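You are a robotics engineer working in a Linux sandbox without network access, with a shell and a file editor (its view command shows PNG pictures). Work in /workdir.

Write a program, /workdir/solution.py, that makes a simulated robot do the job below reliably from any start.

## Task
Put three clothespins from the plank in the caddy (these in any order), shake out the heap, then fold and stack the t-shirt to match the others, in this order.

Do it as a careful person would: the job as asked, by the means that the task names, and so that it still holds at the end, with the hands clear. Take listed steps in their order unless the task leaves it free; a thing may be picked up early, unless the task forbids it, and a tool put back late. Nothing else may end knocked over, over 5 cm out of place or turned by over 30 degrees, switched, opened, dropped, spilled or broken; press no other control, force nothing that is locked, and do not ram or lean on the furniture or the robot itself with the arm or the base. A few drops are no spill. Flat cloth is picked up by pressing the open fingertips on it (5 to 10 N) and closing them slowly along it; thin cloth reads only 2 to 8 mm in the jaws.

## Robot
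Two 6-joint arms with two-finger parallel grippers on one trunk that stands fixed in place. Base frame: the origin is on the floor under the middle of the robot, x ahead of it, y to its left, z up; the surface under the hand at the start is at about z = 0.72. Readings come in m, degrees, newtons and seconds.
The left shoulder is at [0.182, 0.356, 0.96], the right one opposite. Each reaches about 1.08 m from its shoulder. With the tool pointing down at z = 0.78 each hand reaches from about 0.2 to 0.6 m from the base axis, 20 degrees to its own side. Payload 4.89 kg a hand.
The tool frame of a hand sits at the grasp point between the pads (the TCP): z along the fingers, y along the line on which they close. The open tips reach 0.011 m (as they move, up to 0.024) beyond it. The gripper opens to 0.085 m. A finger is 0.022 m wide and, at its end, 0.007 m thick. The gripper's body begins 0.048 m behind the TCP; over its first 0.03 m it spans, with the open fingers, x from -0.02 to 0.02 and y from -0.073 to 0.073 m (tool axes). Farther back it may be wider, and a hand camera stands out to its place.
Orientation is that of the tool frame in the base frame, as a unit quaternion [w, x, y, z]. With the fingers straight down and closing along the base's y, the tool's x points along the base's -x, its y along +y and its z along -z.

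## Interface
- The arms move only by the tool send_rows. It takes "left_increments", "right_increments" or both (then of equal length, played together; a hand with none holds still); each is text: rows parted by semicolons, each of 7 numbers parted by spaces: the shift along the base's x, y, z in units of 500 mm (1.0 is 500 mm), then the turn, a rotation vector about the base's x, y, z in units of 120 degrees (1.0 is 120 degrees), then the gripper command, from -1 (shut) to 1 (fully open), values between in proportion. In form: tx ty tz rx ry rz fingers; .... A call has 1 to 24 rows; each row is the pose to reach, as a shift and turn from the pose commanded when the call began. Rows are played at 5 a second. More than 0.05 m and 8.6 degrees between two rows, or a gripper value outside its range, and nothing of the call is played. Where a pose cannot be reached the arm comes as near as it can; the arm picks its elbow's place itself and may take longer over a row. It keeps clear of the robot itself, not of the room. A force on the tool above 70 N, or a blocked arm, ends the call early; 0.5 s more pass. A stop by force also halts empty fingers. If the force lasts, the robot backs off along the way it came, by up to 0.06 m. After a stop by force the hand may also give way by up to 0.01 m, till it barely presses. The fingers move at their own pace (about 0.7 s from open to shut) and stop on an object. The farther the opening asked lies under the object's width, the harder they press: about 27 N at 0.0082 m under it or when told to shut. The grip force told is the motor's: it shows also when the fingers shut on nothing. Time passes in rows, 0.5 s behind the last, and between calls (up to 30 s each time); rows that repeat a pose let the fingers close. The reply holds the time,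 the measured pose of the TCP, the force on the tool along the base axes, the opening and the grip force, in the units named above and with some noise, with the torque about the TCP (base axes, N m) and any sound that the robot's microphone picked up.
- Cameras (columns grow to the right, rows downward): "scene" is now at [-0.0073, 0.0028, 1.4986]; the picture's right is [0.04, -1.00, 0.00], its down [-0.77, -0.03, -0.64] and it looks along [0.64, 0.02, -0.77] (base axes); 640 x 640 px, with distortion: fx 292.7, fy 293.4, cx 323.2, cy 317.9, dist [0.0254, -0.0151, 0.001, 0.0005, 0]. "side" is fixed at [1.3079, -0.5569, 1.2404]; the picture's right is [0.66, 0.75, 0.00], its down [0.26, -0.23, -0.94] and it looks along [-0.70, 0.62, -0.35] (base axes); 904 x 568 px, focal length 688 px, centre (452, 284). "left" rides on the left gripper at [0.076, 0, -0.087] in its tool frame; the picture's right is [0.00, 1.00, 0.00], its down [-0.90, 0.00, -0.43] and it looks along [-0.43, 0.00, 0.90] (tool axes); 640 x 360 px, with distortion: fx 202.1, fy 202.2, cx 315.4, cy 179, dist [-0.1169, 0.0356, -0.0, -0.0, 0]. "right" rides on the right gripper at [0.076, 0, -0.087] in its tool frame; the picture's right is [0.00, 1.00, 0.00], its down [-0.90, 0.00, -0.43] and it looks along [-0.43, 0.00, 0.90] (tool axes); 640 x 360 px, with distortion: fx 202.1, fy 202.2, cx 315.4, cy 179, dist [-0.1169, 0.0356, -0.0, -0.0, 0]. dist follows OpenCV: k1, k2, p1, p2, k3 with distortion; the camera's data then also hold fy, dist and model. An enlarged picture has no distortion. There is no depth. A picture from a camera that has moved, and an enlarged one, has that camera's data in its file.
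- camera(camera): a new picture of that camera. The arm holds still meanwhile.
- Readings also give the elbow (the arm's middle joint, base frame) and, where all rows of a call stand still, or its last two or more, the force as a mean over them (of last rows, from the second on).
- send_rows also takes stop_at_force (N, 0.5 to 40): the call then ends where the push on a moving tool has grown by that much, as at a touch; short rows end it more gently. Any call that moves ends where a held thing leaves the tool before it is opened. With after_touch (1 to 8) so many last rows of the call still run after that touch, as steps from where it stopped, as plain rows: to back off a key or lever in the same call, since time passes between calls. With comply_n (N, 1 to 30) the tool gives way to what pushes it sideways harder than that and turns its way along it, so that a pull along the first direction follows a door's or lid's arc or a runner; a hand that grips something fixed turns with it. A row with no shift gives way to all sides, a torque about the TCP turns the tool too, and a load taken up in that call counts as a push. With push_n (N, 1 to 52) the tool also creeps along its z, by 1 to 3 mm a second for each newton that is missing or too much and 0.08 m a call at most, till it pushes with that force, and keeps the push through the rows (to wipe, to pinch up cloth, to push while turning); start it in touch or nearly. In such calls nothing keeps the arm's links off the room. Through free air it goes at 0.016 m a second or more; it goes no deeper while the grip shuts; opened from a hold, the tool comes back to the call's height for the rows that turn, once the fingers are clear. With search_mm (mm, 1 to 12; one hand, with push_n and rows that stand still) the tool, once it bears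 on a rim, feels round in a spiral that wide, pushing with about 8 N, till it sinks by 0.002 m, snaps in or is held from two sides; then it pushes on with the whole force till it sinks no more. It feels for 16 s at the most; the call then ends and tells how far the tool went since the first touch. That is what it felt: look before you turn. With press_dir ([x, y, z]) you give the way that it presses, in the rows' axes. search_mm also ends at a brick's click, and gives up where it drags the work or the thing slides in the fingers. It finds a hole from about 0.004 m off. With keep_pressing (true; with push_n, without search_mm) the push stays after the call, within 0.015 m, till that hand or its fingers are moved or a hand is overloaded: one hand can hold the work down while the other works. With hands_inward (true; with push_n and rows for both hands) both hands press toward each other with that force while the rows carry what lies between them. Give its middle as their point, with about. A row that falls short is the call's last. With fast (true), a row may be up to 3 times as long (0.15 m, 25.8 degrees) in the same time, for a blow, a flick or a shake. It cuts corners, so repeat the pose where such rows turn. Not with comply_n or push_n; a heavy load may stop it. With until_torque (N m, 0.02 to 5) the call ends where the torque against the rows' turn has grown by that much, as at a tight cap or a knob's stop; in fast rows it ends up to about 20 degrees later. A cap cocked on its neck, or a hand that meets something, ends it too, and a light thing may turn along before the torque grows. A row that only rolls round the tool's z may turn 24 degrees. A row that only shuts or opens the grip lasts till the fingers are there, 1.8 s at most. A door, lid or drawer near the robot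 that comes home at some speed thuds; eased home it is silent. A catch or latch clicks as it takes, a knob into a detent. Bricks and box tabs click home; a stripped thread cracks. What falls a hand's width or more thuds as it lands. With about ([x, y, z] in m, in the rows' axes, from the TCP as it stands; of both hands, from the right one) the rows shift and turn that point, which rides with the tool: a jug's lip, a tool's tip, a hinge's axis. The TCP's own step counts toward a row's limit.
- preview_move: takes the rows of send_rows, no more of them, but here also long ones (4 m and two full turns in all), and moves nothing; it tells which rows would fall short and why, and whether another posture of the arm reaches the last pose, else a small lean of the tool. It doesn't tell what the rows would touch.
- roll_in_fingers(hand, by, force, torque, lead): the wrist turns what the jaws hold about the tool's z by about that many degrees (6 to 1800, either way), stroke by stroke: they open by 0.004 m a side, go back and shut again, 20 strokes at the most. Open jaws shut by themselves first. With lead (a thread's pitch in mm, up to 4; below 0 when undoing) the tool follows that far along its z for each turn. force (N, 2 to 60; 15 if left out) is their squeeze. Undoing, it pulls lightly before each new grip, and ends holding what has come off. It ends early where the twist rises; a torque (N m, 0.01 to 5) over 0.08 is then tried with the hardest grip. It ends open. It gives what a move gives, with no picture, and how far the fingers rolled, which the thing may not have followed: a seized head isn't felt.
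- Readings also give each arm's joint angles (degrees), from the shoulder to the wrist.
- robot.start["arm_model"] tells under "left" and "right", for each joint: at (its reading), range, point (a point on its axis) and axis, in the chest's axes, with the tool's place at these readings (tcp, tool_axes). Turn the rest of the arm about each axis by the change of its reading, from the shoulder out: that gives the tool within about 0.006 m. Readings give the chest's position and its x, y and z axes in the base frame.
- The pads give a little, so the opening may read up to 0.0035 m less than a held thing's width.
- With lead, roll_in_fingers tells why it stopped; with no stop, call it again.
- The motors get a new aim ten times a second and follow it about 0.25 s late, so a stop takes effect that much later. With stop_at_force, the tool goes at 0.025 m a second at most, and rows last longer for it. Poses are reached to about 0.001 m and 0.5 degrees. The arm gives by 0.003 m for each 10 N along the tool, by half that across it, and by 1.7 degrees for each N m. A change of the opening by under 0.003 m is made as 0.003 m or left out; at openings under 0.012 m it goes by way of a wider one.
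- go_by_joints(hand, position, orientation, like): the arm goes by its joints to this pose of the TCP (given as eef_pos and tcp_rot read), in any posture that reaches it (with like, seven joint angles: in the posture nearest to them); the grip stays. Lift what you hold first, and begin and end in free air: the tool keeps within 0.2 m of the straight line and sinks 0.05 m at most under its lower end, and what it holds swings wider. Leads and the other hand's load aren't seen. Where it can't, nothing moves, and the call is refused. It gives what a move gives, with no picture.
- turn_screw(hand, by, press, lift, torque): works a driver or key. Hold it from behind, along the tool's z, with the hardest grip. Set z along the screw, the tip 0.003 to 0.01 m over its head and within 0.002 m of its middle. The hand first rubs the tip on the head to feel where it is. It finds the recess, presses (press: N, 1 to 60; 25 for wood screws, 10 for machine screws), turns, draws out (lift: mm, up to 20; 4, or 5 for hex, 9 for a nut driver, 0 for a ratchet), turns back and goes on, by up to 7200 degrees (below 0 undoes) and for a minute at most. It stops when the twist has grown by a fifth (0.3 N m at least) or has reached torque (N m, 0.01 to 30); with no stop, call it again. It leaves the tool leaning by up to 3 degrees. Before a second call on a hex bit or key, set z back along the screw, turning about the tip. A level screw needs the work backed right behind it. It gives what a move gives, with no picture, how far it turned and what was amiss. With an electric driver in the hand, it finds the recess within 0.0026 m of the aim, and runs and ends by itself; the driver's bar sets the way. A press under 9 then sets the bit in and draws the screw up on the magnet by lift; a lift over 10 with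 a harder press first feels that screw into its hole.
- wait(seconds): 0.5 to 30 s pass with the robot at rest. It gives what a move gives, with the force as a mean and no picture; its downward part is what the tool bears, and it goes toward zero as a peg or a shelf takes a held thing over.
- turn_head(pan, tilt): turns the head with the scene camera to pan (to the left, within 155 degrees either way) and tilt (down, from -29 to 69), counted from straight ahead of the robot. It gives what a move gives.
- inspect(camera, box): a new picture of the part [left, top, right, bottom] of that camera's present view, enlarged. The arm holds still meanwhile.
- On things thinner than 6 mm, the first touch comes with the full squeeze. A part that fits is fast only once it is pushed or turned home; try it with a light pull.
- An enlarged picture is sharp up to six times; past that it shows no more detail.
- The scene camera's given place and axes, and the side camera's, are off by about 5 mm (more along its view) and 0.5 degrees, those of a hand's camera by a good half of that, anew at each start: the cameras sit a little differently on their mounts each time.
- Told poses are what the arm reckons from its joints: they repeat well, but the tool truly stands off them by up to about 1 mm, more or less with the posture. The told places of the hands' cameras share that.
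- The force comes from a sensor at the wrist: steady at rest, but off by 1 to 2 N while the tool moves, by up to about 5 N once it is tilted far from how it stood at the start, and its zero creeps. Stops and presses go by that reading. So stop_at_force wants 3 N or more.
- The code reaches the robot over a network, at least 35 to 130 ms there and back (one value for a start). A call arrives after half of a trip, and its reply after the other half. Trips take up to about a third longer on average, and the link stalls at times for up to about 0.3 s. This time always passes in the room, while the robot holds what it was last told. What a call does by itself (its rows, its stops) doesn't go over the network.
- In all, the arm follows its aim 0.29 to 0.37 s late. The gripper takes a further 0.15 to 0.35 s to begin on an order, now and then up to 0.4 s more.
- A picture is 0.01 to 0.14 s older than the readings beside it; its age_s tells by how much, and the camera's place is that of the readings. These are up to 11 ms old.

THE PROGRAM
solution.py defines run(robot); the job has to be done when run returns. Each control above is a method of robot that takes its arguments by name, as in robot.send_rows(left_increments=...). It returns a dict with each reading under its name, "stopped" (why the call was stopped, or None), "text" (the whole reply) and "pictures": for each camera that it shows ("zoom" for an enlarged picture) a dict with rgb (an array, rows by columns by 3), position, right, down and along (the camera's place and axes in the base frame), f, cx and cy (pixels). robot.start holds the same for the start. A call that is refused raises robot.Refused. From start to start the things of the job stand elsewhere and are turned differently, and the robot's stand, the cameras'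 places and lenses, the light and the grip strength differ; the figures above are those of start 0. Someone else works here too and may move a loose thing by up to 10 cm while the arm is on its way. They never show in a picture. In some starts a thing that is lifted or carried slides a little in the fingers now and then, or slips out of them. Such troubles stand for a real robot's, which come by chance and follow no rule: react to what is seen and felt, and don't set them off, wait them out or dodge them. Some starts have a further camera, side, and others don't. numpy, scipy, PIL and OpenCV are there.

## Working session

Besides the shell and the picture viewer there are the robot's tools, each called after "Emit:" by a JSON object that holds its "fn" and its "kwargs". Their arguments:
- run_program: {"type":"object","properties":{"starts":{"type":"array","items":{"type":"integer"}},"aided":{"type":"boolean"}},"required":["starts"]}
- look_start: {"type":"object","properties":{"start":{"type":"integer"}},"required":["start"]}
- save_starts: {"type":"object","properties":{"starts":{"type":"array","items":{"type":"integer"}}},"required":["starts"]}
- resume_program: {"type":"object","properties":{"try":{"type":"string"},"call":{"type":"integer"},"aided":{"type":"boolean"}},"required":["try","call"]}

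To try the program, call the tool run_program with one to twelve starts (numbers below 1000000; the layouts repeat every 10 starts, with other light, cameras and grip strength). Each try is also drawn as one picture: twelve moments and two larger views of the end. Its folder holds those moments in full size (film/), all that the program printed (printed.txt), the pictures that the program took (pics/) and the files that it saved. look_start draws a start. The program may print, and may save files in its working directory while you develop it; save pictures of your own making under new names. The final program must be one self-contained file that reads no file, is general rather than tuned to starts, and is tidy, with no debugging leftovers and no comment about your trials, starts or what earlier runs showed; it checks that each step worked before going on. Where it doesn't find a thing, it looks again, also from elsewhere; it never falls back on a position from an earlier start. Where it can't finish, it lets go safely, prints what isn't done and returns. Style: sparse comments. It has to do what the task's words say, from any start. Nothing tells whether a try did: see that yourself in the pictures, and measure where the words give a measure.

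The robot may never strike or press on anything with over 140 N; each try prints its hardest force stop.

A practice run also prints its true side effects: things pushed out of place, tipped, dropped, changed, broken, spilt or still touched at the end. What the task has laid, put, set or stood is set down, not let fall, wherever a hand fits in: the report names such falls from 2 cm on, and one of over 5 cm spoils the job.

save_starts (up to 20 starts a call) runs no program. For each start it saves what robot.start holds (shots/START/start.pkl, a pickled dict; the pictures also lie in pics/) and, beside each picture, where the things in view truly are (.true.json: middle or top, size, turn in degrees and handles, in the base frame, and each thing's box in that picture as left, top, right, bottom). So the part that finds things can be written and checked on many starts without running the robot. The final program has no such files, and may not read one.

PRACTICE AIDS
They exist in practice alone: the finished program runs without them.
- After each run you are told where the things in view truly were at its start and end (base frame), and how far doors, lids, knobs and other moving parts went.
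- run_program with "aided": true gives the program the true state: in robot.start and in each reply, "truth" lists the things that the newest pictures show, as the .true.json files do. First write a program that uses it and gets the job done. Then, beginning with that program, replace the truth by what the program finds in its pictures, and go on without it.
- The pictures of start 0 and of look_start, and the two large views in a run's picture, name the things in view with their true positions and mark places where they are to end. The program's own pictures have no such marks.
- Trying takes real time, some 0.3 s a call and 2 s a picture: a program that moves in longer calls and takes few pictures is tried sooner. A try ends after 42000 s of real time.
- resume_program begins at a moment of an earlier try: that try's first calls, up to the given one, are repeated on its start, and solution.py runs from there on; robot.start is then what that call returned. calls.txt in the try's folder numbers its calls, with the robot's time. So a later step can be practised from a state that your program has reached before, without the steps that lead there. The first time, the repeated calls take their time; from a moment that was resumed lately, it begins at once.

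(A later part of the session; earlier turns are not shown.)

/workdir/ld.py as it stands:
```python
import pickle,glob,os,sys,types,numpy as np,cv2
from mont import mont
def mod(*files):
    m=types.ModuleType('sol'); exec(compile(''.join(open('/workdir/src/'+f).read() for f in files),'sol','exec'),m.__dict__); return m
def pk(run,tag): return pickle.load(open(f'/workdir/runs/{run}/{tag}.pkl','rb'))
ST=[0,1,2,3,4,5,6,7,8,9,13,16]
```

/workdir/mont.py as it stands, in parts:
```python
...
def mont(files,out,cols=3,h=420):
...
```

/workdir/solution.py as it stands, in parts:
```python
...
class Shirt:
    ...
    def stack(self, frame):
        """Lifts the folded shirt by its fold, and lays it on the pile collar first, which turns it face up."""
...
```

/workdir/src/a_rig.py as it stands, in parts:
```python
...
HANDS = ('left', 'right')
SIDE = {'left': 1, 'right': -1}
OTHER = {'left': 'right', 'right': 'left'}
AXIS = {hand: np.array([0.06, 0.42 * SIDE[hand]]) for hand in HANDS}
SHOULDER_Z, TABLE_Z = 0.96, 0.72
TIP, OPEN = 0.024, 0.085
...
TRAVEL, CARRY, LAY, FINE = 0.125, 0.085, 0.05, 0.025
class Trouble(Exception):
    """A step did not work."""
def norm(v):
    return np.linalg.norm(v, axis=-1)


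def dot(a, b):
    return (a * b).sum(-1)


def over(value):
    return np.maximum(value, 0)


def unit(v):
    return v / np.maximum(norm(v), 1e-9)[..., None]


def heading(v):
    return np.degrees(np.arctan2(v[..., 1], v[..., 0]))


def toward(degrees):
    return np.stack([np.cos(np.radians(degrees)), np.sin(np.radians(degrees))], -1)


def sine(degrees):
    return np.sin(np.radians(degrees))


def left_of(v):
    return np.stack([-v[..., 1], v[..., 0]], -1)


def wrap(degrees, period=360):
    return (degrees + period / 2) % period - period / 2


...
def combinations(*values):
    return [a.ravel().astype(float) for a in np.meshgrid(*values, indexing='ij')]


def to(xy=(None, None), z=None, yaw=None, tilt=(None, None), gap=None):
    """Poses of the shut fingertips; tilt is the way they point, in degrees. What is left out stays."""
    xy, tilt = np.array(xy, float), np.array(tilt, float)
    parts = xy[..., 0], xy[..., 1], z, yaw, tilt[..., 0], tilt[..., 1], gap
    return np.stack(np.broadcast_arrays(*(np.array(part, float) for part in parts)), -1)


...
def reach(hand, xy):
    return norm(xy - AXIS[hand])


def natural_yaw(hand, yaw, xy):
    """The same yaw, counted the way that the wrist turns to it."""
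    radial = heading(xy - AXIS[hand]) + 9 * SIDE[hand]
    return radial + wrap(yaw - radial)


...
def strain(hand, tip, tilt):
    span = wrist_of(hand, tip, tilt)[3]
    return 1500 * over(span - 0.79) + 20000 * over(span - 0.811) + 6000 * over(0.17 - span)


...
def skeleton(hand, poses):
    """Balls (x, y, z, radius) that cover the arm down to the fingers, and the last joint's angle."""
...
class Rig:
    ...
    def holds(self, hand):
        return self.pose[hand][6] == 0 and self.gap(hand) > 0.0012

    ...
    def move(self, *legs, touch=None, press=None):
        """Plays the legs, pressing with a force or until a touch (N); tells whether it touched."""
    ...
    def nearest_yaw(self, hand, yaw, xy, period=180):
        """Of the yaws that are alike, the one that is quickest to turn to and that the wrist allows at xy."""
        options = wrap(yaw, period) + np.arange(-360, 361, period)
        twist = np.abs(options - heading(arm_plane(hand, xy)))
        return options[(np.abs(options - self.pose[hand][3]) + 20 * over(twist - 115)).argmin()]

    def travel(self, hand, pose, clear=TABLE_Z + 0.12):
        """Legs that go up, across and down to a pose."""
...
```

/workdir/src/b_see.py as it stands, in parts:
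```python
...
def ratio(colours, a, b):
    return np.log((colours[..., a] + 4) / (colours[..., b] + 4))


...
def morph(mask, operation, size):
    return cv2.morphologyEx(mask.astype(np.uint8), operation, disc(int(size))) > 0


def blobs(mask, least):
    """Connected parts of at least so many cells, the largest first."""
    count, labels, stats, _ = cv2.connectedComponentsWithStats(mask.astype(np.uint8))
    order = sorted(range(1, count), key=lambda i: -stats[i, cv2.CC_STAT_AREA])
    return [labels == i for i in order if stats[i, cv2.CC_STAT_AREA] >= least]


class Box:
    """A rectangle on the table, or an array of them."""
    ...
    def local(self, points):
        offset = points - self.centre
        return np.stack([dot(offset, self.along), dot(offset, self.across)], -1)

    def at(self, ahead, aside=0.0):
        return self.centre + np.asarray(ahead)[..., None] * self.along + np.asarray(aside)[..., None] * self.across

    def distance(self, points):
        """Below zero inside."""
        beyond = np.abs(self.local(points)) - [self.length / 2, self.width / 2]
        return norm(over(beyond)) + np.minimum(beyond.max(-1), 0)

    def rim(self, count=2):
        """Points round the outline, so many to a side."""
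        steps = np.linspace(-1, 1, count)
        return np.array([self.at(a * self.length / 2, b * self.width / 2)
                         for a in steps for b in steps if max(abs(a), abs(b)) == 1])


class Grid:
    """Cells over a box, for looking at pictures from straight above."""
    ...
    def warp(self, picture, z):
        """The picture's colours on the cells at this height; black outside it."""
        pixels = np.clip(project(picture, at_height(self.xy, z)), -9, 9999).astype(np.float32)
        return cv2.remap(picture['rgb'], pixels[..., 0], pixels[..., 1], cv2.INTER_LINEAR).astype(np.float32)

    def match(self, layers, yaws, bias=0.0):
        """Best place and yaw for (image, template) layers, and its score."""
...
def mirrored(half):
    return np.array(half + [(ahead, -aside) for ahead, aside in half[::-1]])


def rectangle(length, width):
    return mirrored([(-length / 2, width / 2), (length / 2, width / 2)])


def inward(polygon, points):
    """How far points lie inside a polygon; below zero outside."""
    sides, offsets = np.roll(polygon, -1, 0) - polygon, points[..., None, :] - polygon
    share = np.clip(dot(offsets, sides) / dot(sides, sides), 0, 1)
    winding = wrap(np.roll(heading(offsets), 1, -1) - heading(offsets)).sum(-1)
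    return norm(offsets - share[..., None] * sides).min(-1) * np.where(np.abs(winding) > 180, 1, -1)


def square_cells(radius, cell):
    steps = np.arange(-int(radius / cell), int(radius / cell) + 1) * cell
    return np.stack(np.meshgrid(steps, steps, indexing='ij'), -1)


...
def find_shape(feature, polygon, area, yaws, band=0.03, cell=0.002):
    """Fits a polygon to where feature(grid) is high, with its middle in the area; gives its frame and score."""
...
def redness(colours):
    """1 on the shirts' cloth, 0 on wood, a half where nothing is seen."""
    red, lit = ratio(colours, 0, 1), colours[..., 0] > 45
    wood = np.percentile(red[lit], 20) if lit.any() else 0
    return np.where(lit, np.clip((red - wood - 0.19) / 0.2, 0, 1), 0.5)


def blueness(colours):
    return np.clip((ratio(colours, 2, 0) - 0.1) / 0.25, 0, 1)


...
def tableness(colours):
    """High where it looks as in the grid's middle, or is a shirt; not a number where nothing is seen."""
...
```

```bash
cd /workdir; cat > src/c_scene.py <<'E'
TABLE = rectangle(0.83, 1.29)
PLANK, PLANK_Z = rectangle(0.32, 0.15), TABLE_Z + 0.014
PIN, PIN_HEIGHT = rectangle(0.08, 0.018), 0.016
CADDY, CADDY_Z = rectangle(0.135, 0.135), TABLE_Z + 0.045
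PILE = mirrored([(-0.166, 0.04), (-0.178, 0.07), (-0.158, 0.095), (-0.146, 0.139), (0.176, 0.137)])
PILE_Z = TABLE_Z + 0.053
CLEAR_VIEW = [130, 0, 510, 212]


def seen_in(pictures, feature, z):
    return lambda grid: np.median([feature(grid.warp(picture, z)) for picture in pictures], 0)


def around(xy, size):
    return Box(xy, 0.0, 2 * size, 2 * size)


def find_table(pictures):
    def feature(grid):
        views = np.array([tableness(grid.warp(picture, TABLE_Z)) for picture in pictures])
        return np.nansum(views, 0) / np.maximum(np.isfinite(views).sum(0), 1)

    return find_shape(feature, TABLE, Box((0.68, 0), 0.0, 0.4, 1.2), np.arange(-8, 9, 2.0), 0.08, 0.005)


def find_pile(pictures, area, yaws=np.arange(-180, 180, 6.0), z=PILE_Z - 0.012):
    """The pile's frame points from the collar to the fold."""
    return find_shape(seen_in(pictures, redness, z), PILE, area, yaws)


def find_plank(pictures, area):
    return find_shape(seen_in(pictures, yellowness, PLANK_Z), PLANK, area, np.arange(-90, 90, 6.0))


def find_caddy(pictures, area):
    return find_shape(seen_in(pictures, blueness, CADDY_Z), CADDY, area, np.arange(0, 90, 8.0), 0.02, 0.0015)


class Scene:
    """Where things are. The inner hand works at the pile's end of the table, the outer one at the heap's."""

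    def __init__(self, rig):
        self.rig = rig
        for x, y, z in ((0.42, 0.3, 1.38), (0.5, 0.2, 1.3), (0.4, 0.45, 1.3)):
            rig.move({hand: to((x, y * SIDE[hand]), z, 0, (0, 0), OPEN) for hand in HANDS})
            pictures = [rig.picture(camera) for camera in (*HANDS, 'scene')]
            self.table, score = find_table(pictures)
            found = [find(pictures, self.table) for find in (find_pile, find_plank, find_caddy)]
            if min(score, *(score for _, score in found)) > 0.25:
                break
        else:
            raise Trouble('the table, pile, plank and caddy are not all in sight')
        self.pile, self.plank, self.caddy = (box for box, _ in found)
        self.inner = 'left' if self.pile.centre[1] > self.table.centre[1] else 'right'
        self.outer, self.side = OTHER[self.inner], -SIDE[self.inner]
        self.near = self.table.centre[0] - self.table.length / 2
        self.end = self.table.centre[1] + self.side * self.table.width / 2
        self.bench = Box(self.table.at(0, -self.side * (self.table.width / 2 + 0.53)), self.table.yaw, 2.0, 1.0)
        self.board = self.pile
        rig.move({self.outer: self.rest(self.outer)})
        self.see_pile(np.arange(-180, 180, 6.0))
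        self.board = Box(self.pile.at(-0.008), self.pile.yaw, 0.37, 0.3)

    def rest(self, hand):
        return to((0.45, 0.55 * SIDE[hand]), 1.25, 0, (0, 0), OPEN)

    def hover(self, hand, xy, height, yaw=None, gap=OPEN):
        """A pose from which the hand's camera has xy in the clear middle of its view."""
        yaw = heading(xy - AXIS[hand]) if yaw is None else yaw
        spot = xy + (0.05 - 0.1 * height) * toward(yaw)
        spot = AXIS[hand] + unit(spot - AXIS[hand]) * np.clip(reach(hand, spot), 0.3, 0.98)
        return to(spot, TABLE_Z + height, yaw, (0, 0), gap)

    def look(self, hand, xy, height, yaw=None, gap=OPEN, box=None):
        self.rig.move(*self.rig.travel(hand, self.hover(hand, xy, height, yaw, gap)))
        return self.rig.picture(hand, box)

    def locate(self, name, find, height, least, **view):
        """Looks down on a thing; where it is not right below, looks from higher up and then again from close."""
        xy, up = getattr(self, name).centre, 0
        for attempt in range(5):
            picture = self.look(self.inner, xy, height + up, **view)
            box, score = find([picture], around(xy, 0.13 + up))
            if score > least and not up and norm(box.centre - xy) < 0.04:
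                setattr(self, name, box)
                return box
            up = 0 if score > 0.6 * least and (up or score > least) else 0.12 + 0.04 * attempt
            xy = xy if up else box.centre
        raise Trouble('the %s is not in sight' % name)

    def see_pile(self, turns=np.arange(-36, 37, 6.0), z=PILE_Z - 0.012):
        yaw = self.pile.yaw
        return self.locate('pile', lambda pictures, area: find_pile(pictures, area, yaw + turns, z), 0.44, 0.5)

    def see_caddy(self, **view):
        return self.locate('caddy', find_caddy, 0.2, 0.5, **view)

    def clash(self, hand, poses, **heights):
        """Cost of poses for the arm's reach, its wrist's turn and its nearness to things."""
        balls, twist = skeleton(hand, poses)
        balls, gaps = balls[..., 9:, :], []
        tops = {'table': TABLE_Z, 'plank': PLANK_Z, 'pile': PILE_Z, 'caddy': CADDY_Z, 'bench': 1.02} | heights
        for name, top in tops.items():
            gaps.append(np.hypot(over(getattr(self, name).distance(balls[..., :2])), over(balls[..., 2] - top)) - balls[..., 3])
        return (strain(hand, poses[..., :3], poses[..., 4:6]) + 10 * over(np.abs(twist) - 160) + 0.03 * np.abs(twist)
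                + 4000 * over(0.012 - np.min(gaps, (0, -1))) + 3000 * over(0.28 - reach(hand, poses[..., :2])))


E
cat > src/d_pins.py <<'E'
def pin_templates(cell, side=(0.0, 0.0)):
    """A pin lying flat and one on its edge: dark in its gaps, round it and on the side that the camera sees."""
    cells = square_cells(0.063, cell)
    top = inward(PIN, cells) + 0.0005
    flank = np.max([inward(PIN, cells - share * np.array(side)) for share in (0.5, 1)], 0) > 0
    ahead, aside = cells[..., 0], np.abs(cells[..., 1])
    gaps = (aside < 0.2 * (-0.01 - ahead)) | (aside + 0.7 * np.abs(ahead - 0.023) < 0.003)
    shadow = np.where(top < 0, np.maximum(flank, 0.8 * over(1 + top / 0.009)), 0)
    near, templates = top > -0.016, []
    for dark in (np.maximum(shadow, 0.8 * gaps * (top > 0)), shadow):
        centred = near * (dark - dark[near].mean())
        templates.append(np.float32(centred / over(centred).sum()))
    return templates


def darkness(colours, cell):
    grey = cv2.GaussianBlur(colours[..., :2].mean(-1), (0, 0), 0.5)
    usual = cv2.medianBlur(grey.astype(np.uint8), int(0.05 / cell) | 1) + 1.0
    return np.clip(1 - grey / usual, -0.05, 0.25)


def pin_shadows(scene, grid, pictures, z):
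    """Darkness on the bare wood, as a mean of the pictures that see it."""
    total, count = 0, 0
    for picture in pictures:
        colours = grid.warp(picture, z)
        hidden = (redness(colours) > 0.6) | (blueness(colours) > 0.5) | (colours.sum(-1) == 0)
        clear = ~morph(morph(hidden, cv2.MORPH_OPEN, 0.025 / grid.cell), cv2.MORPH_DILATE, 0.02 / grid.cell)
        total, count = total + darkness(colours, grid.cell) * clear, count + clear
    wood = (scene.table.distance(grid.xy) < -0.006) & (scene.board.distance(grid.xy) > 0.025) & (scene.caddy.distance(grid.xy) > 0.008)
    return total / np.maximum(count, 1) * wood * np.where(np.abs(scene.plank.distance(grid.xy) - 0.002) < 0.004, 0.5, 1)


def find_pins(scene, pictures, area, most):
    """What looks most like pins in the area, the clearest first."""
    grid = Grid(area, 0.002, 0.06)
    dark, (flat, on_edge) = pin_shadows(scene, grid, pictures, TABLE_Z + 0.022), pin_templates(grid.cell)
    bias, pins = -9.0 * (area.distance(grid.xy) > 0), []
    for _ in range(most):
        pin, score = max(grid.match([(dark, flat)], np.arange(0, 360, 10), bias),
                         grid.match([(dark, on_edge)], np.arange(0, 180, 10), bias), key=lambda found: found[1])
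        if score < 0.045:
            break
        pins.append(Box(pin.centre, pin.yaw, *np.ptp(PIN, axis=0)))
        dark[pins[-1].distance(grid.xy) < 0.01] = 0
    return pins


def on_plank(scene, pin):
    return scene.plank.distance(pin.at(np.linspace(-0.036, 0.036, 7))).min() < -0.002


def fit_pin(scene, picture, pin):
    """A pin's exact place in a close picture, and how sure that is."""
    raised = 1 if scene.plank.distance(pin.centre) < 0 else 0.65 * on_plank(scene, pin)
    top = TABLE_Z + PIN_HEIGHT + raised * (PLANK_Z - TABLE_Z)
    camera = np.array(picture['position'])
    side = pin.local(camera[:2]) * PIN_HEIGHT / (camera[2] - top)
    grid = Grid(around(pin.centre, 0.085), 0.001)
    dark, bias = pin_shadows(scene, grid, [picture], top), -9.0 * (norm(grid.xy - pin.centre) > 0.02)
    found, score = max((grid.match([(dark, template)], pin.yaw + turn + np.arange(-12, 13, 3), bias)
                        for turn, sign in ((0, 1), (180, -1)) for template in pin_templates(grid.cell, sign * side)),
                       key=lambda fit: fit[1])
    return Box(found.centre, found.yaw, pin.length, pin.width), score


class Pins:
    """Gathers the pins into the caddy, and moves the caddy."""

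    def __init__(self, rig, scene):
        self.rig, self.scene, self.hand = rig, scene, scene.inner
        self.loose, self.lane_yaw = [], None

    def search(self, wide):
        """Looks over the plank and round it; a wide search has other views and takes in more of the table."""
        scene, hand = self.scene, self.hand
        spots = [(-0.24, 0.0), (0.0, 0.0), (0.17, 0.0)] if wide < 2 else list(itertools.product((-0.3, -0.05, 0.17), (0.2, -0.1)))
        yaw, pictures = 0 if wide == 1 else 90 * SIDE[hand], []
        for x, y in spots:
            xy = np.array([np.clip(scene.plank.centre[0] + x, scene.near + 0.1, scene.near + 0.72), scene.plank.centre[1] + scene.side * y])
            pictures.append(scene.look(hand, xy, 0.4, yaw, box=CLEAR_VIEW))
        plank, score = find_plank(pictures[1:2] if wide < 2 else pictures[2:4], around(scene.plank.centre, 0.12))
        if score > 0.35:
            scene.plank = plank
        area = Box((scene.table.centre[0], scene.plank.centre[1]), 0.0, scene.table.length, 0.9 if wide == 2 else 0.56)
        self.loose = find_pins(scene, pictures, area, 3 + wide)

    def grip_for(self, pin):
        """The hand's pose for a pin, and how far along the hand's x the pin's middle will then lie."""
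        scene, hand = self.scene, self.hand
        flip, skew, pitch, roll, shift, offset = combinations(
            (0, 180), (0, 15, -15, 30, -30, 45, -45), (0, 12, 22, 30, 36, -12, -22, -32, -42, -50, -57), (0, 10, -10),
            (0, 0.012, -0.012, 0.022, -0.022), (0, 0.005, -0.005))
        yaw = natural_yaw(hand, pin.yaw + flip + skew, pin.centre)
        grip = Box(pin.at(shift), yaw)
        grip.centre = grip.at(0, offset)
        gap = (pin.width + 0.022 * np.abs(sine(skew))) / sine(90 - skew) + 0.022
        fingers = np.array([grip.at(ahead, side * (gap / 2 + out)) for ahead in (-0.011, 0.011) for side in (1, -1) for out in (0, 0.008)])
        room = scene.plank.distance(fingers).min(0)
        cost = 0.6 * np.abs(skew) + 0.5 * np.abs(pitch) + 2 * np.abs(roll) + 500 * np.abs(shift) + 800 * np.abs(offset)
        if on_plank(scene, pin):
            level = np.where((room > 0.006) & (scene.plank.distance(pin.centre) > 0), TABLE_Z + 0.007, PLANK_Z)
        else:
            level, cost = TABLE_Z, cost + 5000 * over(0.007 - room)
        for other in [scene.board, scene.caddy] + [p for p in self.loose if norm(p.centre - pin.centre) > 0.018]:
            cost += 3000 * over(0.006 - other.distance(fingers).min(0))
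        z = level + 0.001 + 0.011 * np.abs(sine(pitch)) + (gap / 2 + 0.007) * np.abs(sine(roll)) / 2
        poses = to(grip.centre, z, yaw, grip.along * pitch[:, None] + grip.across * roll[:, None], gap)
        best = (cost + scene.clash(hand, poses)).argmin()
        return poses[best], -shift[best] * np.sign(toward(yaw[best]) @ pin.along)

    def pick(self, pin):
        """Looks close and takes the pin; gives where its middle is in the hand, or None."""
        rig, scene, hand = self.rig, self.scene, self.hand
        for aside in (0, 0.004, -0.004):
            picture = scene.look(hand, pin.centre, 0.24, box=CLEAR_VIEW)
            pin, score = fit_pin(scene, picture, pin)
            if score < 0.06:
                return None
            pose, middle = self.grip_for(pin)
            pose[:2] += aside * toward(pose[3] + 90)
            above = pose.copy()
            above[2] += 0.03
            rig.move(*rig.travel(hand, above))
            touched = rig.move({hand: pose, 'pace': 0.01}, touch=4)
            if not touched or rig.pose[hand][2] < pose[2] + 0.005:
                rig.move({hand: to(z=max(pose[2], rig.pose[hand][2] + 0.003 * touched), gap=pose[6])},
                         {hand: to(gap=0.022)}, {hand: to(gap=0), 'rows': 3})
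                if 0.009 < rig.gap(hand) < 0.026:
                    return middle
            rig.move({hand: to(gap=pose[6])}, {hand: to(z=above[2]), 'pace': FINE})
        return None

    def place(self, middle, lane):
        """Sets the held pin down on the caddy's floor."""
        rig, scene, hand = self.rig, self.scene, self.hand
        pitch = rig.pose[hand][4:6] @ toward(rig.pose[hand][3])
        for attempt in range(3):
            if self.lane_yaw is None:
                self.lane_yaw = scene.caddy.yaw
                self.lane_yaw += 90 * (abs(wrap(self.lane_yaw - heading(scene.caddy.centre - AXIS[hand]), 180)) > 45)
            caddy = scene.see_caddy(yaw=rig.nearest_yaw(hand, self.lane_yaw, scene.caddy.centre), gap=0)
            if not rig.holds(hand):
                raise Trouble('the pin has slipped')
            self.lane_yaw += wrap(caddy.yaw - self.lane_yaw, 90)
            yaw, lean = rig.nearest_yaw(hand, self.lane_yaw, caddy.centre), np.clip(pitch, -28, 28)
            xy = Box(caddy.centre, self.lane_yaw).at(0, lane * (1 - attempt / 2)) - middle * toward(yaw)
            floor = TABLE_Z + 0.005 + 0.011 * abs(sine(lean))
            rig.move(*rig.travel(hand, to(xy, CADDY_Z + 0.03, yaw, lean * toward(yaw))))
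            rig.move({hand: to(z=floor), 'pace': 0.01}, touch=4)
            if rig.pose[hand][2] < floor + 0.028:
                break
        rig.move({hand: to(gap=0.029), 'rows': 3}, {hand: to(z=CADDY_Z + 0.04), 'pace': 0.015})

    def count(self):
        """How many pins the caddy holds, by the wood that shows in it."""
        caddy = self.scene.see_caddy()
        grid = Grid(Box(caddy.centre, caddy.yaw, 0.15, 0.15), 0.001)
        colours = grid.warp(self.rig.picture(self.hand, CLEAR_VIEW), TABLE_Z + 0.02)
        wood = blobs(ratio(colours, 0, 2) > 0.05, 150)
        return int(round(sum(part.sum() for part in wood if caddy.distance(grid.xy[part]).max() < 0.002) / 1400))

    def gather(self):
        rig, hand, inside, searches = self.rig, self.hand, 0, 0
        while inside < 3:
            if not self.loose:
                if searches == 6:
                    raise Trouble('only %d pins are in the caddy' % inside)
                self.search(searches % 3)
                searches += 1
                continue
            try:
                middle = self.pick(self.loose.pop(0))
                if middle is None:
                    continue
                self.place(middle, (0.027, -0.027, 0)[inside])
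            except Trouble:
                rig.move({hand: to(gap=0.04)})
                self.loose = []
            inside = self.count()

    def way_for_caddy(self, start, end):
        """A point to pass on the way that keeps the caddy clear of the pile, the pins and the table's edge."""
        scene = self.scene
        via = Grid(scene.table, 0.03).xy.reshape(-1, 2)
        share = np.linspace(0.15, 1, 8)[:, None, None]
        path = np.concatenate([start + share * (via - start), end + share * (via - end)])
        cost = norm(via - start) + norm(via - end) + 20 * over(scene.table.distance(path) + 0.08).sum(0)
        cost += 20 * over(0.29 - reach(self.hand, path)).sum(0) + 20 * over(0.11 - scene.pile.distance(path)).sum(0)
        for pin in self.loose:
            cost += (10 if on_plank(scene, pin) else 1) * over(0.1 - pin.distance(path)).sum(0)
        return via[cost.argmin()]

    def move_caddy(self, end, pace):
        """Carries the caddy by a wall, just off the table and without turning it."""
        rig, scene, hand = self.rig, self.scene, self.hand
        for _ in range(5):
            caddy = scene.see_caddy()
            if norm(caddy.centre - end) < 0.02:
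                return
            wall, flip = combinations(caddy.yaw + np.arange(0, 360, 90), (90, -90))
            offset = 0.0655 * toward(wall)
            yaw = natural_yaw(hand, wall + flip, caddy.centre + offset)
            poses, ends = (to(xy + offset, CADDY_Z - 0.018, yaw, (0, 0), 0.04) for xy in (caddy.centre, end))
            cost = scene.clash(hand, poses, caddy=0) + scene.clash(hand, ends, caddy=0)
            for thing in self.loose + [scene.plank, scene.pile]:
                cost += 500 * over(0.05 - thing.distance(poses[:, :2]))
            pose, offset = poses[cost.argmin()], offset[cost.argmin()]
            try:
                rig.move(*rig.travel(hand, to(pose[:2], CADDY_Z + 0.025, pose[3], (0, 0), 0.04)))
                if not rig.move({hand: pose, 'pace': 0.01}, touch=4):
                    rig.move({hand: to(gap=0.014), 'rows': 2}, {hand: to(gap=0), 'rows': 4})
                if rig.holds(hand):
                    rig.move({hand: to(z=pose[2] + 0.024), 'pace': 0.01},
                             {hand: to(self.way_for_caddy(caddy.centre, end) + offset), 'pace': pace}, {hand: to(end + offset), 'pace': pace})
                    rig.move({hand: to(z=pose[2] - 0.012), 'pace': 0.005}, touch=3)
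            except Trouble:
                pass
            rig.move({hand: to(gap=0.03), 'rows': 3}, {hand: to(z=CADDY_Z + 0.04), 'pace': 0.015})
        raise Trouble('the caddy does not get to its place')

    def parking_place(self, work):
        """A place for the caddy at the pile's end of the table, out of the way of the pile's place of work."""
        scene = self.scene
        xy = np.vstack([Grid(scene.table, 0.02).xy.reshape(-1, 2), scene.caddy.centre])
        span = reach(self.hand, xy)
        cost = scene.side * xy[:, 1] + 0.1 * norm(xy - scene.caddy.centre) - 0.1 * (norm(xy - scene.caddy.centre) == 0)
        cost += 10 * (over(scene.table.distance(xy) + 0.105) + over(0.19 - scene.bench.distance(xy)) + over(0.33 - span) + over(span - 0.88))
        for thing, room in [(scene.board, 0.12), (scene.plank, 0.11), (work, 0.17)] + [(pin, 0.13) for pin in self.loose]:
            cost += 10 * over(room - thing.distance(xy))
        return xy[cost.argmin()]


E
cat > src/e_pile.py <<'E'
GRIP = 0.1


def laying_poses(scene, pile, hand, ahead, height):
    """Poses of a hand that lays a shirt on the pile by its fold, each hand on its own side and leaning outward."""
    side = np.sign(pile.local(AXIS[scene.outer])[..., 1]) * (1 if hand == scene.outer else -1)
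    inward_yaw = pile.yaw - 90 * side
    xy = pile.at(ahead, side * GRIP)
    return to(xy, PILE_Z + height, natural_yaw(hand, inward_yaw, xy), toward(inward_yaw) * (36 if hand == scene.outer else 12), 0)


def stray(centre, yaw, aim):
    """About how far the pile's corners are from where they should be."""
    return np.hypot(norm(centre - aim.centre), 0.25 * np.radians(wrap(yaw - aim.yaw)))


def slide(centre, yaw, contact, way, step, share):
    """The pile's pose after a point of it is moved by a step; share is how freely it turns."""
    arm = Box(0, yaw).at(contact[..., 0], contact[..., 1])
    yaw = yaw + np.degrees(share * step * dot(left_of(arm), way) / (0.03 + dot(arm, arm)))
    return centre + arm + step * way - Box(0, yaw).at(contact[..., 0], contact[..., 1]), yaw


class Pile:
    """Draws the pile to where both hands reach it, and pushes it home again."""

    def __init__(self, rig, scene):
        self.rig, self.scene, self.hand = rig, scene, scene.inner
        self.home = scene.pile

    def work_cost(self, pile):
        scene = self.scene
        end, lead = (laying_poses(scene, pile, scene.outer, *at) for at in ((0.17, 0.025), (-0.18, 0.37)))
        cost = strain(scene.outer, end[..., :3], end[..., 4:6]) + strain(scene.outer, lead[..., :3], 1.25 * lead[..., 4:6])
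        for ahead in (-0.18, 0.17):
            cost += 2000 * over(0.42 - reach(scene.inner, laying_poses(scene, pile, scene.outer, ahead, 0)[..., :2]))
        return cost

    def work_place(self):
        """The nearest such place at which the pile still lies partly on its board or on the plank."""
        scene, home = self.scene, self.home
        x, y, turn = combinations(np.arange(-0.4, 0.4, 0.02), np.arange(0, 0.5, 0.02), np.arange(-60, 61, 5))
        piles = Box(home.centre + np.stack([x, scene.side * y], -1), home.yaw + turn, home.length, home.width)
        rest = np.min([piles.distance(point) for thing in (scene.board, scene.plank) for point in thing.rim(5)], 0)
        cost = self.work_cost(piles) + 100 * np.hypot(x, y) + 100 * y + 0.3 * np.abs(turn) + 1000 * over(rest + 0.06)
        cost += 1000 * over(scene.table.distance(piles.rim()).max(0) + 0.005)
        best = cost.argmin()
        return Box(piles.centre[best], piles.yaw[best], home.length, home.width)

    def best_stroke(self, aim, contacts, ways, share):
        """Of strokes given in the pile's frame, the one to begin with so that two of them come nearest the aim."""
        pile, scene = self.scene.pile, self.scene
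        step = (stray(pile.centre, pile.yaw, aim) + 0.04) / 12

        def play(centre, yaw):
            centre, yaw = centre[..., None, :] + 0 * contacts, yaw[..., None] + 0 * ways
            way, point = toward(yaw + ways), Box(centre, yaw).at(*contacts.T)
            cost, states = 0, []
            for count in range(1, 13):
                centre, yaw = slide(centre, yaw, contacts, way, step, share)
                for finger in (point - 0.04 * way, point + count * step * way):
                    span = reach(self.hand, finger)
                    cost = np.maximum(cost, 3 * (over(span - 0.99) + over(0.29 - span) + over(0.1 - scene.bench.distance(finger))
                                                 + over(0.05 - scene.caddy.distance(finger))))
                cost = np.maximum(cost, over(scene.table.distance(centre) + 0.15))
                states.append((centre, yaw, cost))
            return (np.array(part) for part in zip(*states))

        centres, yaws, costs = play(pile.centre, np.array(pile.yaw))
        first = stray(centres, yaws, aim)
        later_centres, later_yaws, later_costs = play(centres, yaws)
        second = (stray(later_centres, later_yaws, aim) + later_costs).min((0, -1))
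        total = costs + 0.25 * first + 0.75 * np.minimum(first, second + 0.004)
        count, best = np.unravel_index(total.argmin(), total.shape)
        if total.min() > stray(pile.centre, pile.yaw, aim) - 0.003:
            return None
        return pile.at(*contacts[best]), pile.yaw + ways[best], (count + 1) * step

    def draw_out(self, aim):
        """Slides the pile by pressing on its top."""
        rig, scene, hand = self.rig, self.scene, self.hand
        ahead, aside, ways = combinations((-0.11, 0, 0.12), (-0.09, 0, 0.09), np.arange(0, 360, 20))
        for _ in range(10):
            pile = scene.see_pile()
            if stray(pile.centre, pile.yaw, aim) < 0.05 and self.work_cost(pile) < self.work_cost(aim) + 6:
                return
            stroke = self.best_stroke(aim, np.stack([ahead, aside], -1), ways, 0.5)
            if stroke is None:
                break
            xy, way, length = stroke
            rig.move(*rig.travel(hand, to(xy, PILE_Z + 0.02, heading(xy - AXIS[hand]), (0, 0), 0)))
            if rig.move({hand: to(z=PILE_Z - 0.03), 'pace': 0.008}, touch=4):
                rig.move({hand: to(), 'rows': 4}, {hand: to(xy + min(length, 0.25) * toward(way)), 'pace': 0.014}, press=9)
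        if self.work_cost(scene.see_pile()) > self.work_cost(aim) + 60:
            raise Trouble('the pile does not come within reach of both hands')

    def push_home(self, z):
        """Slides the pile by pushing at its edges, which leaves the shirt on top alone."""
        rig, scene, hand = self.rig, self.scene, self.hand
        edges = [((a, s * 0.139), -90 * s) for a in (-0.12, -0.06, 0, 0.07, 0.14) for s in (1, -1)]
        edges += [((a, b), way) for a, way in ((-0.17, 0), (0.18, 180)) for b in (-0.11, -0.05, 0, 0.05, 0.11)]
        contacts = np.repeat([contact for contact, _ in edges], 3, 0)
        ways = np.array([way + turn for _, way in edges for turn in (-20, 0, 20)], float)
        for _ in range(12):
            pile = scene.see_pile(z=z)
            stroke = stray(pile.centre, pile.yaw, self.home) > 0.011 and self.best_stroke(self.home, contacts, ways, 1.0)
            if not stroke:
                break
            xy, way, length = stroke
            start, end = xy - 0.04 * toward(way), xy + (min(length, 0.22) - 0.011) * toward(way)
            path = start + np.linspace(0, 1, 12)[:, None] * (end - start)
            raised = min(scene.plank.distance(path).min(), scene.board.distance(path).min()) < 0.03
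            poses = to(start, (PLANK_Z if raised else TABLE_Z) + 0.006, natural_yaw(hand, way + np.array([0, 180]), start), 10 * toward(way), 0)
            pose = poses[scene.clash(hand, poses).argmin()]
            rig.move(*rig.travel(hand, to(start, PILE_Z + 0.02, pose[3], pose[4:6], 0), PILE_Z + 0.08))
            if not rig.move({hand: pose, 'pace': 0.01}, touch=4):
                rig.move({hand: to(end), 'pace': 0.012}, {hand: to()}, {hand: to(end - 0.025 * toward(way)), 'pace': 0.012})
        if stray(scene.pile.centre, scene.pile.yaw, self.home) > 0.035:
            raise Trouble('the pile is not back in its place')


E
cat > /tmp/t4.py <<'E'
import sys,time; sys.path.insert(0,'/workdir')
from ld import *
M=mod('a_rig.py','b_see.py','c_scene.py','d_pins.py','e_pile.py'); globals().update({k:v for k,v in vars(M).items() if k[0]!='_'})
np.set_printoptions(precision=3,suppress=True,linewidth=200)
L=mod('a_rig.py','b_see.py','x_debug.py').LAYOUTS
def known(k):
    h,n,e,c,p,q=L[k]; S=Scene.__new__(Scene); S.table=Box((n+.415,e-np.sign(e)*.645),0.,.83,1.29); S.caddy=Box(c[:2],c[2],.135,.135); S.plank=Box(p[:2],p[2],.32,.15); S.pile=Box(q[:2],q[2],.354,.278)
    S.inner='left' if S.pile.centre[1]>S.table.centre[1] else 'right'; S.outer,S.side=OTHER[S.inner],-SIDE[S.inner]; S.near=n; S.end=e
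    S.bench=Box(S.table.at(0,-S.side*(.645+.53)),0.,2.,1.); S.board=Box(S.pile.at(-.008),S.pile.yaw,.37,.3); return S
def canvas(S):
    im=np.full((330,460,3),255,np.uint8); c=S.table.centre[1]
    def px(p): p=np.array(p); return np.round(np.stack([230-(p[...,1]-c)*280,340-p[...,0]*280-20],-1)).astype(np.int32)
    def box(B,col,t=1):
        cv2.polylines(im,[px(B.rim()[[0,1,3,2]])],True,col,t)
        if B.length>.35 and B.length<.7: cv2.circle(im,tuple(map(int,px(B.at(-B.length/2+.03)))),4,col,1)
    for B,col in ((S.table,(0,0,0)),(S.plank,(0,180,200)),(S.board,(60,90,120)),(S.caddy,(255,150,150))): box(B,col)
    for h in HANDS: cv2.circle(im,tuple(map(int,px(AXIS[h]))),20,(100,100,100),1)
    return im,px,box
if __name__=='__main__':
  ims=[]
  for k in range(10):
    S=known(k); P=Pile(None,S); t0=time.time(); W=P.work_place(); N=Pins(None,S); pins={}
    for t in ('high_s','midz0','midz1'):
        for q in pk('013_start%d'%k,t)[1]:
            if q['name']=='clothespin': pins[tuple(q['centre'])]=q
    N.loose=[Box(q['centre'][:2],q['yaw'],.08,.018) for q in pins.values()]
    park=N.parking_place(W); via=N.way_for_caddy(S.caddy.centre,park); im,px,box=canvas(S); box(W,(0,0,255),2)
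    cv2.polylines(im,[px([S.caddy.centre,via,park])],False,(255,0,0),1); S.caddy=Box(park,S.caddy.yaw,.135,.135); box(S.caddy,(255,0,0))
    print(k,'work',W.centre,W.yaw,'cost %.1f'%P.work_cost(W),'park',park,'%.1fs'%(time.time()-t0))
    for p in N.loose:
        box(p,(0,100,0)); g,m=N.grip_for(p); print('     pin',p.centre,p.yaw,'R%.2f'%reach(S.inner,p.centre),g,m,'clash %.1f'%S.clash(S.inner,g))
    ims.append(im)
  mont(ims,'v/m.jpg',4,330)
E
python3 /tmp/t4.py
```

```text
0 work [0.693 0.472] -31.0 cost 0.0 park [0.43 0.73] 0.2s
     pin [0.734 0.301] -76.0 R0.68 [  0.734   0.301   0.721 -76.      0.      0.      0.04 ] -0.0 clash 2.3
     pin [0.834 0.469] -104.0 R0.78 [ 0.834  0.469  0.735 76.     0.     0.     0.04 ] 0.0 clash 1.9
     pin [0.934 0.444] 33.0 R0.87 [ 0.934  0.444  0.735 33.     0.     0.     0.04 ] -0.0 clash 0.7
1 work [0.698 0.472] -30.0 cost 0.0 park [0.37 0.62] 0.1s
     pin [0.789 0.293] 89.0 R0.74 [ 0.789  0.293  0.735 89.     0.     0.     0.04 ] -0.0 clash 2.7
     pin [0.968 0.325] -77.0 R0.91 [  0.968   0.325   0.723 -77.      2.699 -11.692   0.04 ] -0.0 clash 2.5
     pin [0.875 0.389] 176.0 R0.82 [ 0.875  0.394  0.721 -4.     0.     0.     0.04 ] 0.0 clash 0.3
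2 work [0.771 0.253] -16.0 cost 0.0 park [0.41 0.27] 0.1s
     pin [ 0.796 -0.028] 90.0 R0.86 [  0.796  -0.028   0.735 -90.      0.      0.      0.04 ] 0.0 clash 2.0
     pin [ 0.953 -0.016] -4.0 R0.99 [ 0.953 -0.016  0.733 -4.    29.927 -2.093  0.04 ] -0.0 clash 0.4
     pin [ 0.693 -0.163] -152.0 R0.86 [ 0.693 -0.163  0.721 28.     0.     0.     0.04 ] 0.0 clash 1.9
3 work [ 0.668 -0.49 ] 218.0 cost 0.0 park [ 0.835 -0.82 ] 0.1s
     pin [ 0.579 -0.501] 66.0 R0.53 [ 0.579 -0.501  0.735 66.     0.     0.     0.04 ] -0.0 clash 2.7
     pin [ 0.528 -0.391] 105.0 R0.47 [  0.528  -0.391   0.721 -75.      0.      0.      0.04 ] 0.0 clash 1.9
     pin [ 0.716 -0.582] -31.0 R0.68 [  0.716  -0.582   0.735 -31.      0.      0.      0.04 ] -0.0 clash 0.2
4 work [0.685 0.483] -29.0 cost 0.0 park [0.44 0.26] 0.1s
     pin [0.657 0.379] 98.0 R0.60 [ 0.657  0.379  0.721 98.    -0.     0.     0.04 ] -0.0 clash 2.7
     pin [1.083 0.337] 11.0 R1.03 [ 1.083  0.337  0.727 11.    35.339  6.869  0.04 ] -0.0 clash 5.9
     pin [0.89  0.293] 86.0 R0.84 [ 0.89   0.293  0.735 86.     0.     0.     0.04 ] -0.0 clash 2.6
5 work [0.69 0.47] -30.0 cost 0.0 park [0.4  0.66] 0.1s
     pin [1.087 0.194] 176.0 R1.05 [ 1.065  0.196  0.727 -4.    35.912 -2.511  0.04 ] 0.022 clash 0.0
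     pin [0.873 0.238] -36.0 R0.83 [  0.873   0.238   0.721 -36.      0.      0.      0.04 ] -0.0 clash 1.0
     pin [0.88 0.38] 89.0 R0.82 [ 0.88   0.38   0.735 89.     0.     0.     0.04 ] -0.0 clash 2.5
6 work [ 0.674 -0.48 ] 216.0 cost 1.0 park [ 0.835 -0.808] 0.1s
     pin [ 0.311 -0.368] 148.0 R0.26 [  0.332  -0.375   0.723 -32.    -10.177   6.359   0.04 ] -0.022 clash 12.5
     pin [ 0.326 -0.452] 164.0 R0.27 [  0.338  -0.455   0.723 -16.    -11.535   3.308   0.04 ] -0.012 clash 1.2
     pin [ 0.551 -0.615] -89.0 R0.53 [  0.551  -0.615   0.735 -89.      0.      0.      0.04 ] -0.0 clash 1.6
7 work [0.76 0.42] -33.0 cost 0.0 park [0.38 0.47] 0.1s
     pin [0.631 0.135] 63.0 R0.64 [ 0.617  0.118  0.721 63.     0.     0.     0.04 ] 0.022 clash 2.4
     pin [1.026 0.162] 108.0 R1.00 [  1.026   0.162   0.727 -57.     19.607 -30.192   0.047] 0.0 clash 1.6
     pin [0.831 0.126] 75.0 R0.83 [ 0.831  0.126  0.735 75.     0.     0.     0.04 ] -0.0 clash 2.6
8 work [0.697 0.47 ] -29.0 cost 0.0 park [0.43 0.73] 0.1s
     pin [1.018 0.379] -94.0 R0.96 [ 1.023  0.379  0.723 86.     9.976 -0.698  0.04 ] 0.0 clash 31.5
     pin [0.862 0.458] 105.0 R0.80 [  0.862   0.458   0.735 -75.      0.      0.      0.04 ] 0.0 clash 2.6
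     pin [0.888 0.24 ] -157.0 R0.85 [ 0.888  0.24   0.721 23.     0.     0.     0.04 ] 0.0 clash 0.8
9 work [0.692 0.461] -27.0 cost 0.0 park [0.38 0.62] 0.1s
     pin [0.997 0.338] -7.0 R0.94 [ 0.997  0.338  0.723 -7.    11.911 -1.462  0.04 ] -0.0 clash 0.3
     pin [0.846 0.253] -74.0 R0.80 [  0.846   0.253   0.735 -74.      0.      0.      0.04 ] -0.0 clash 2.1
     pin [0.794 0.314] 83.0 R0.74 [ 0.794  0.314  0.735 83.     0.     0.     0.04 ] -0.0 clash 2.4
```

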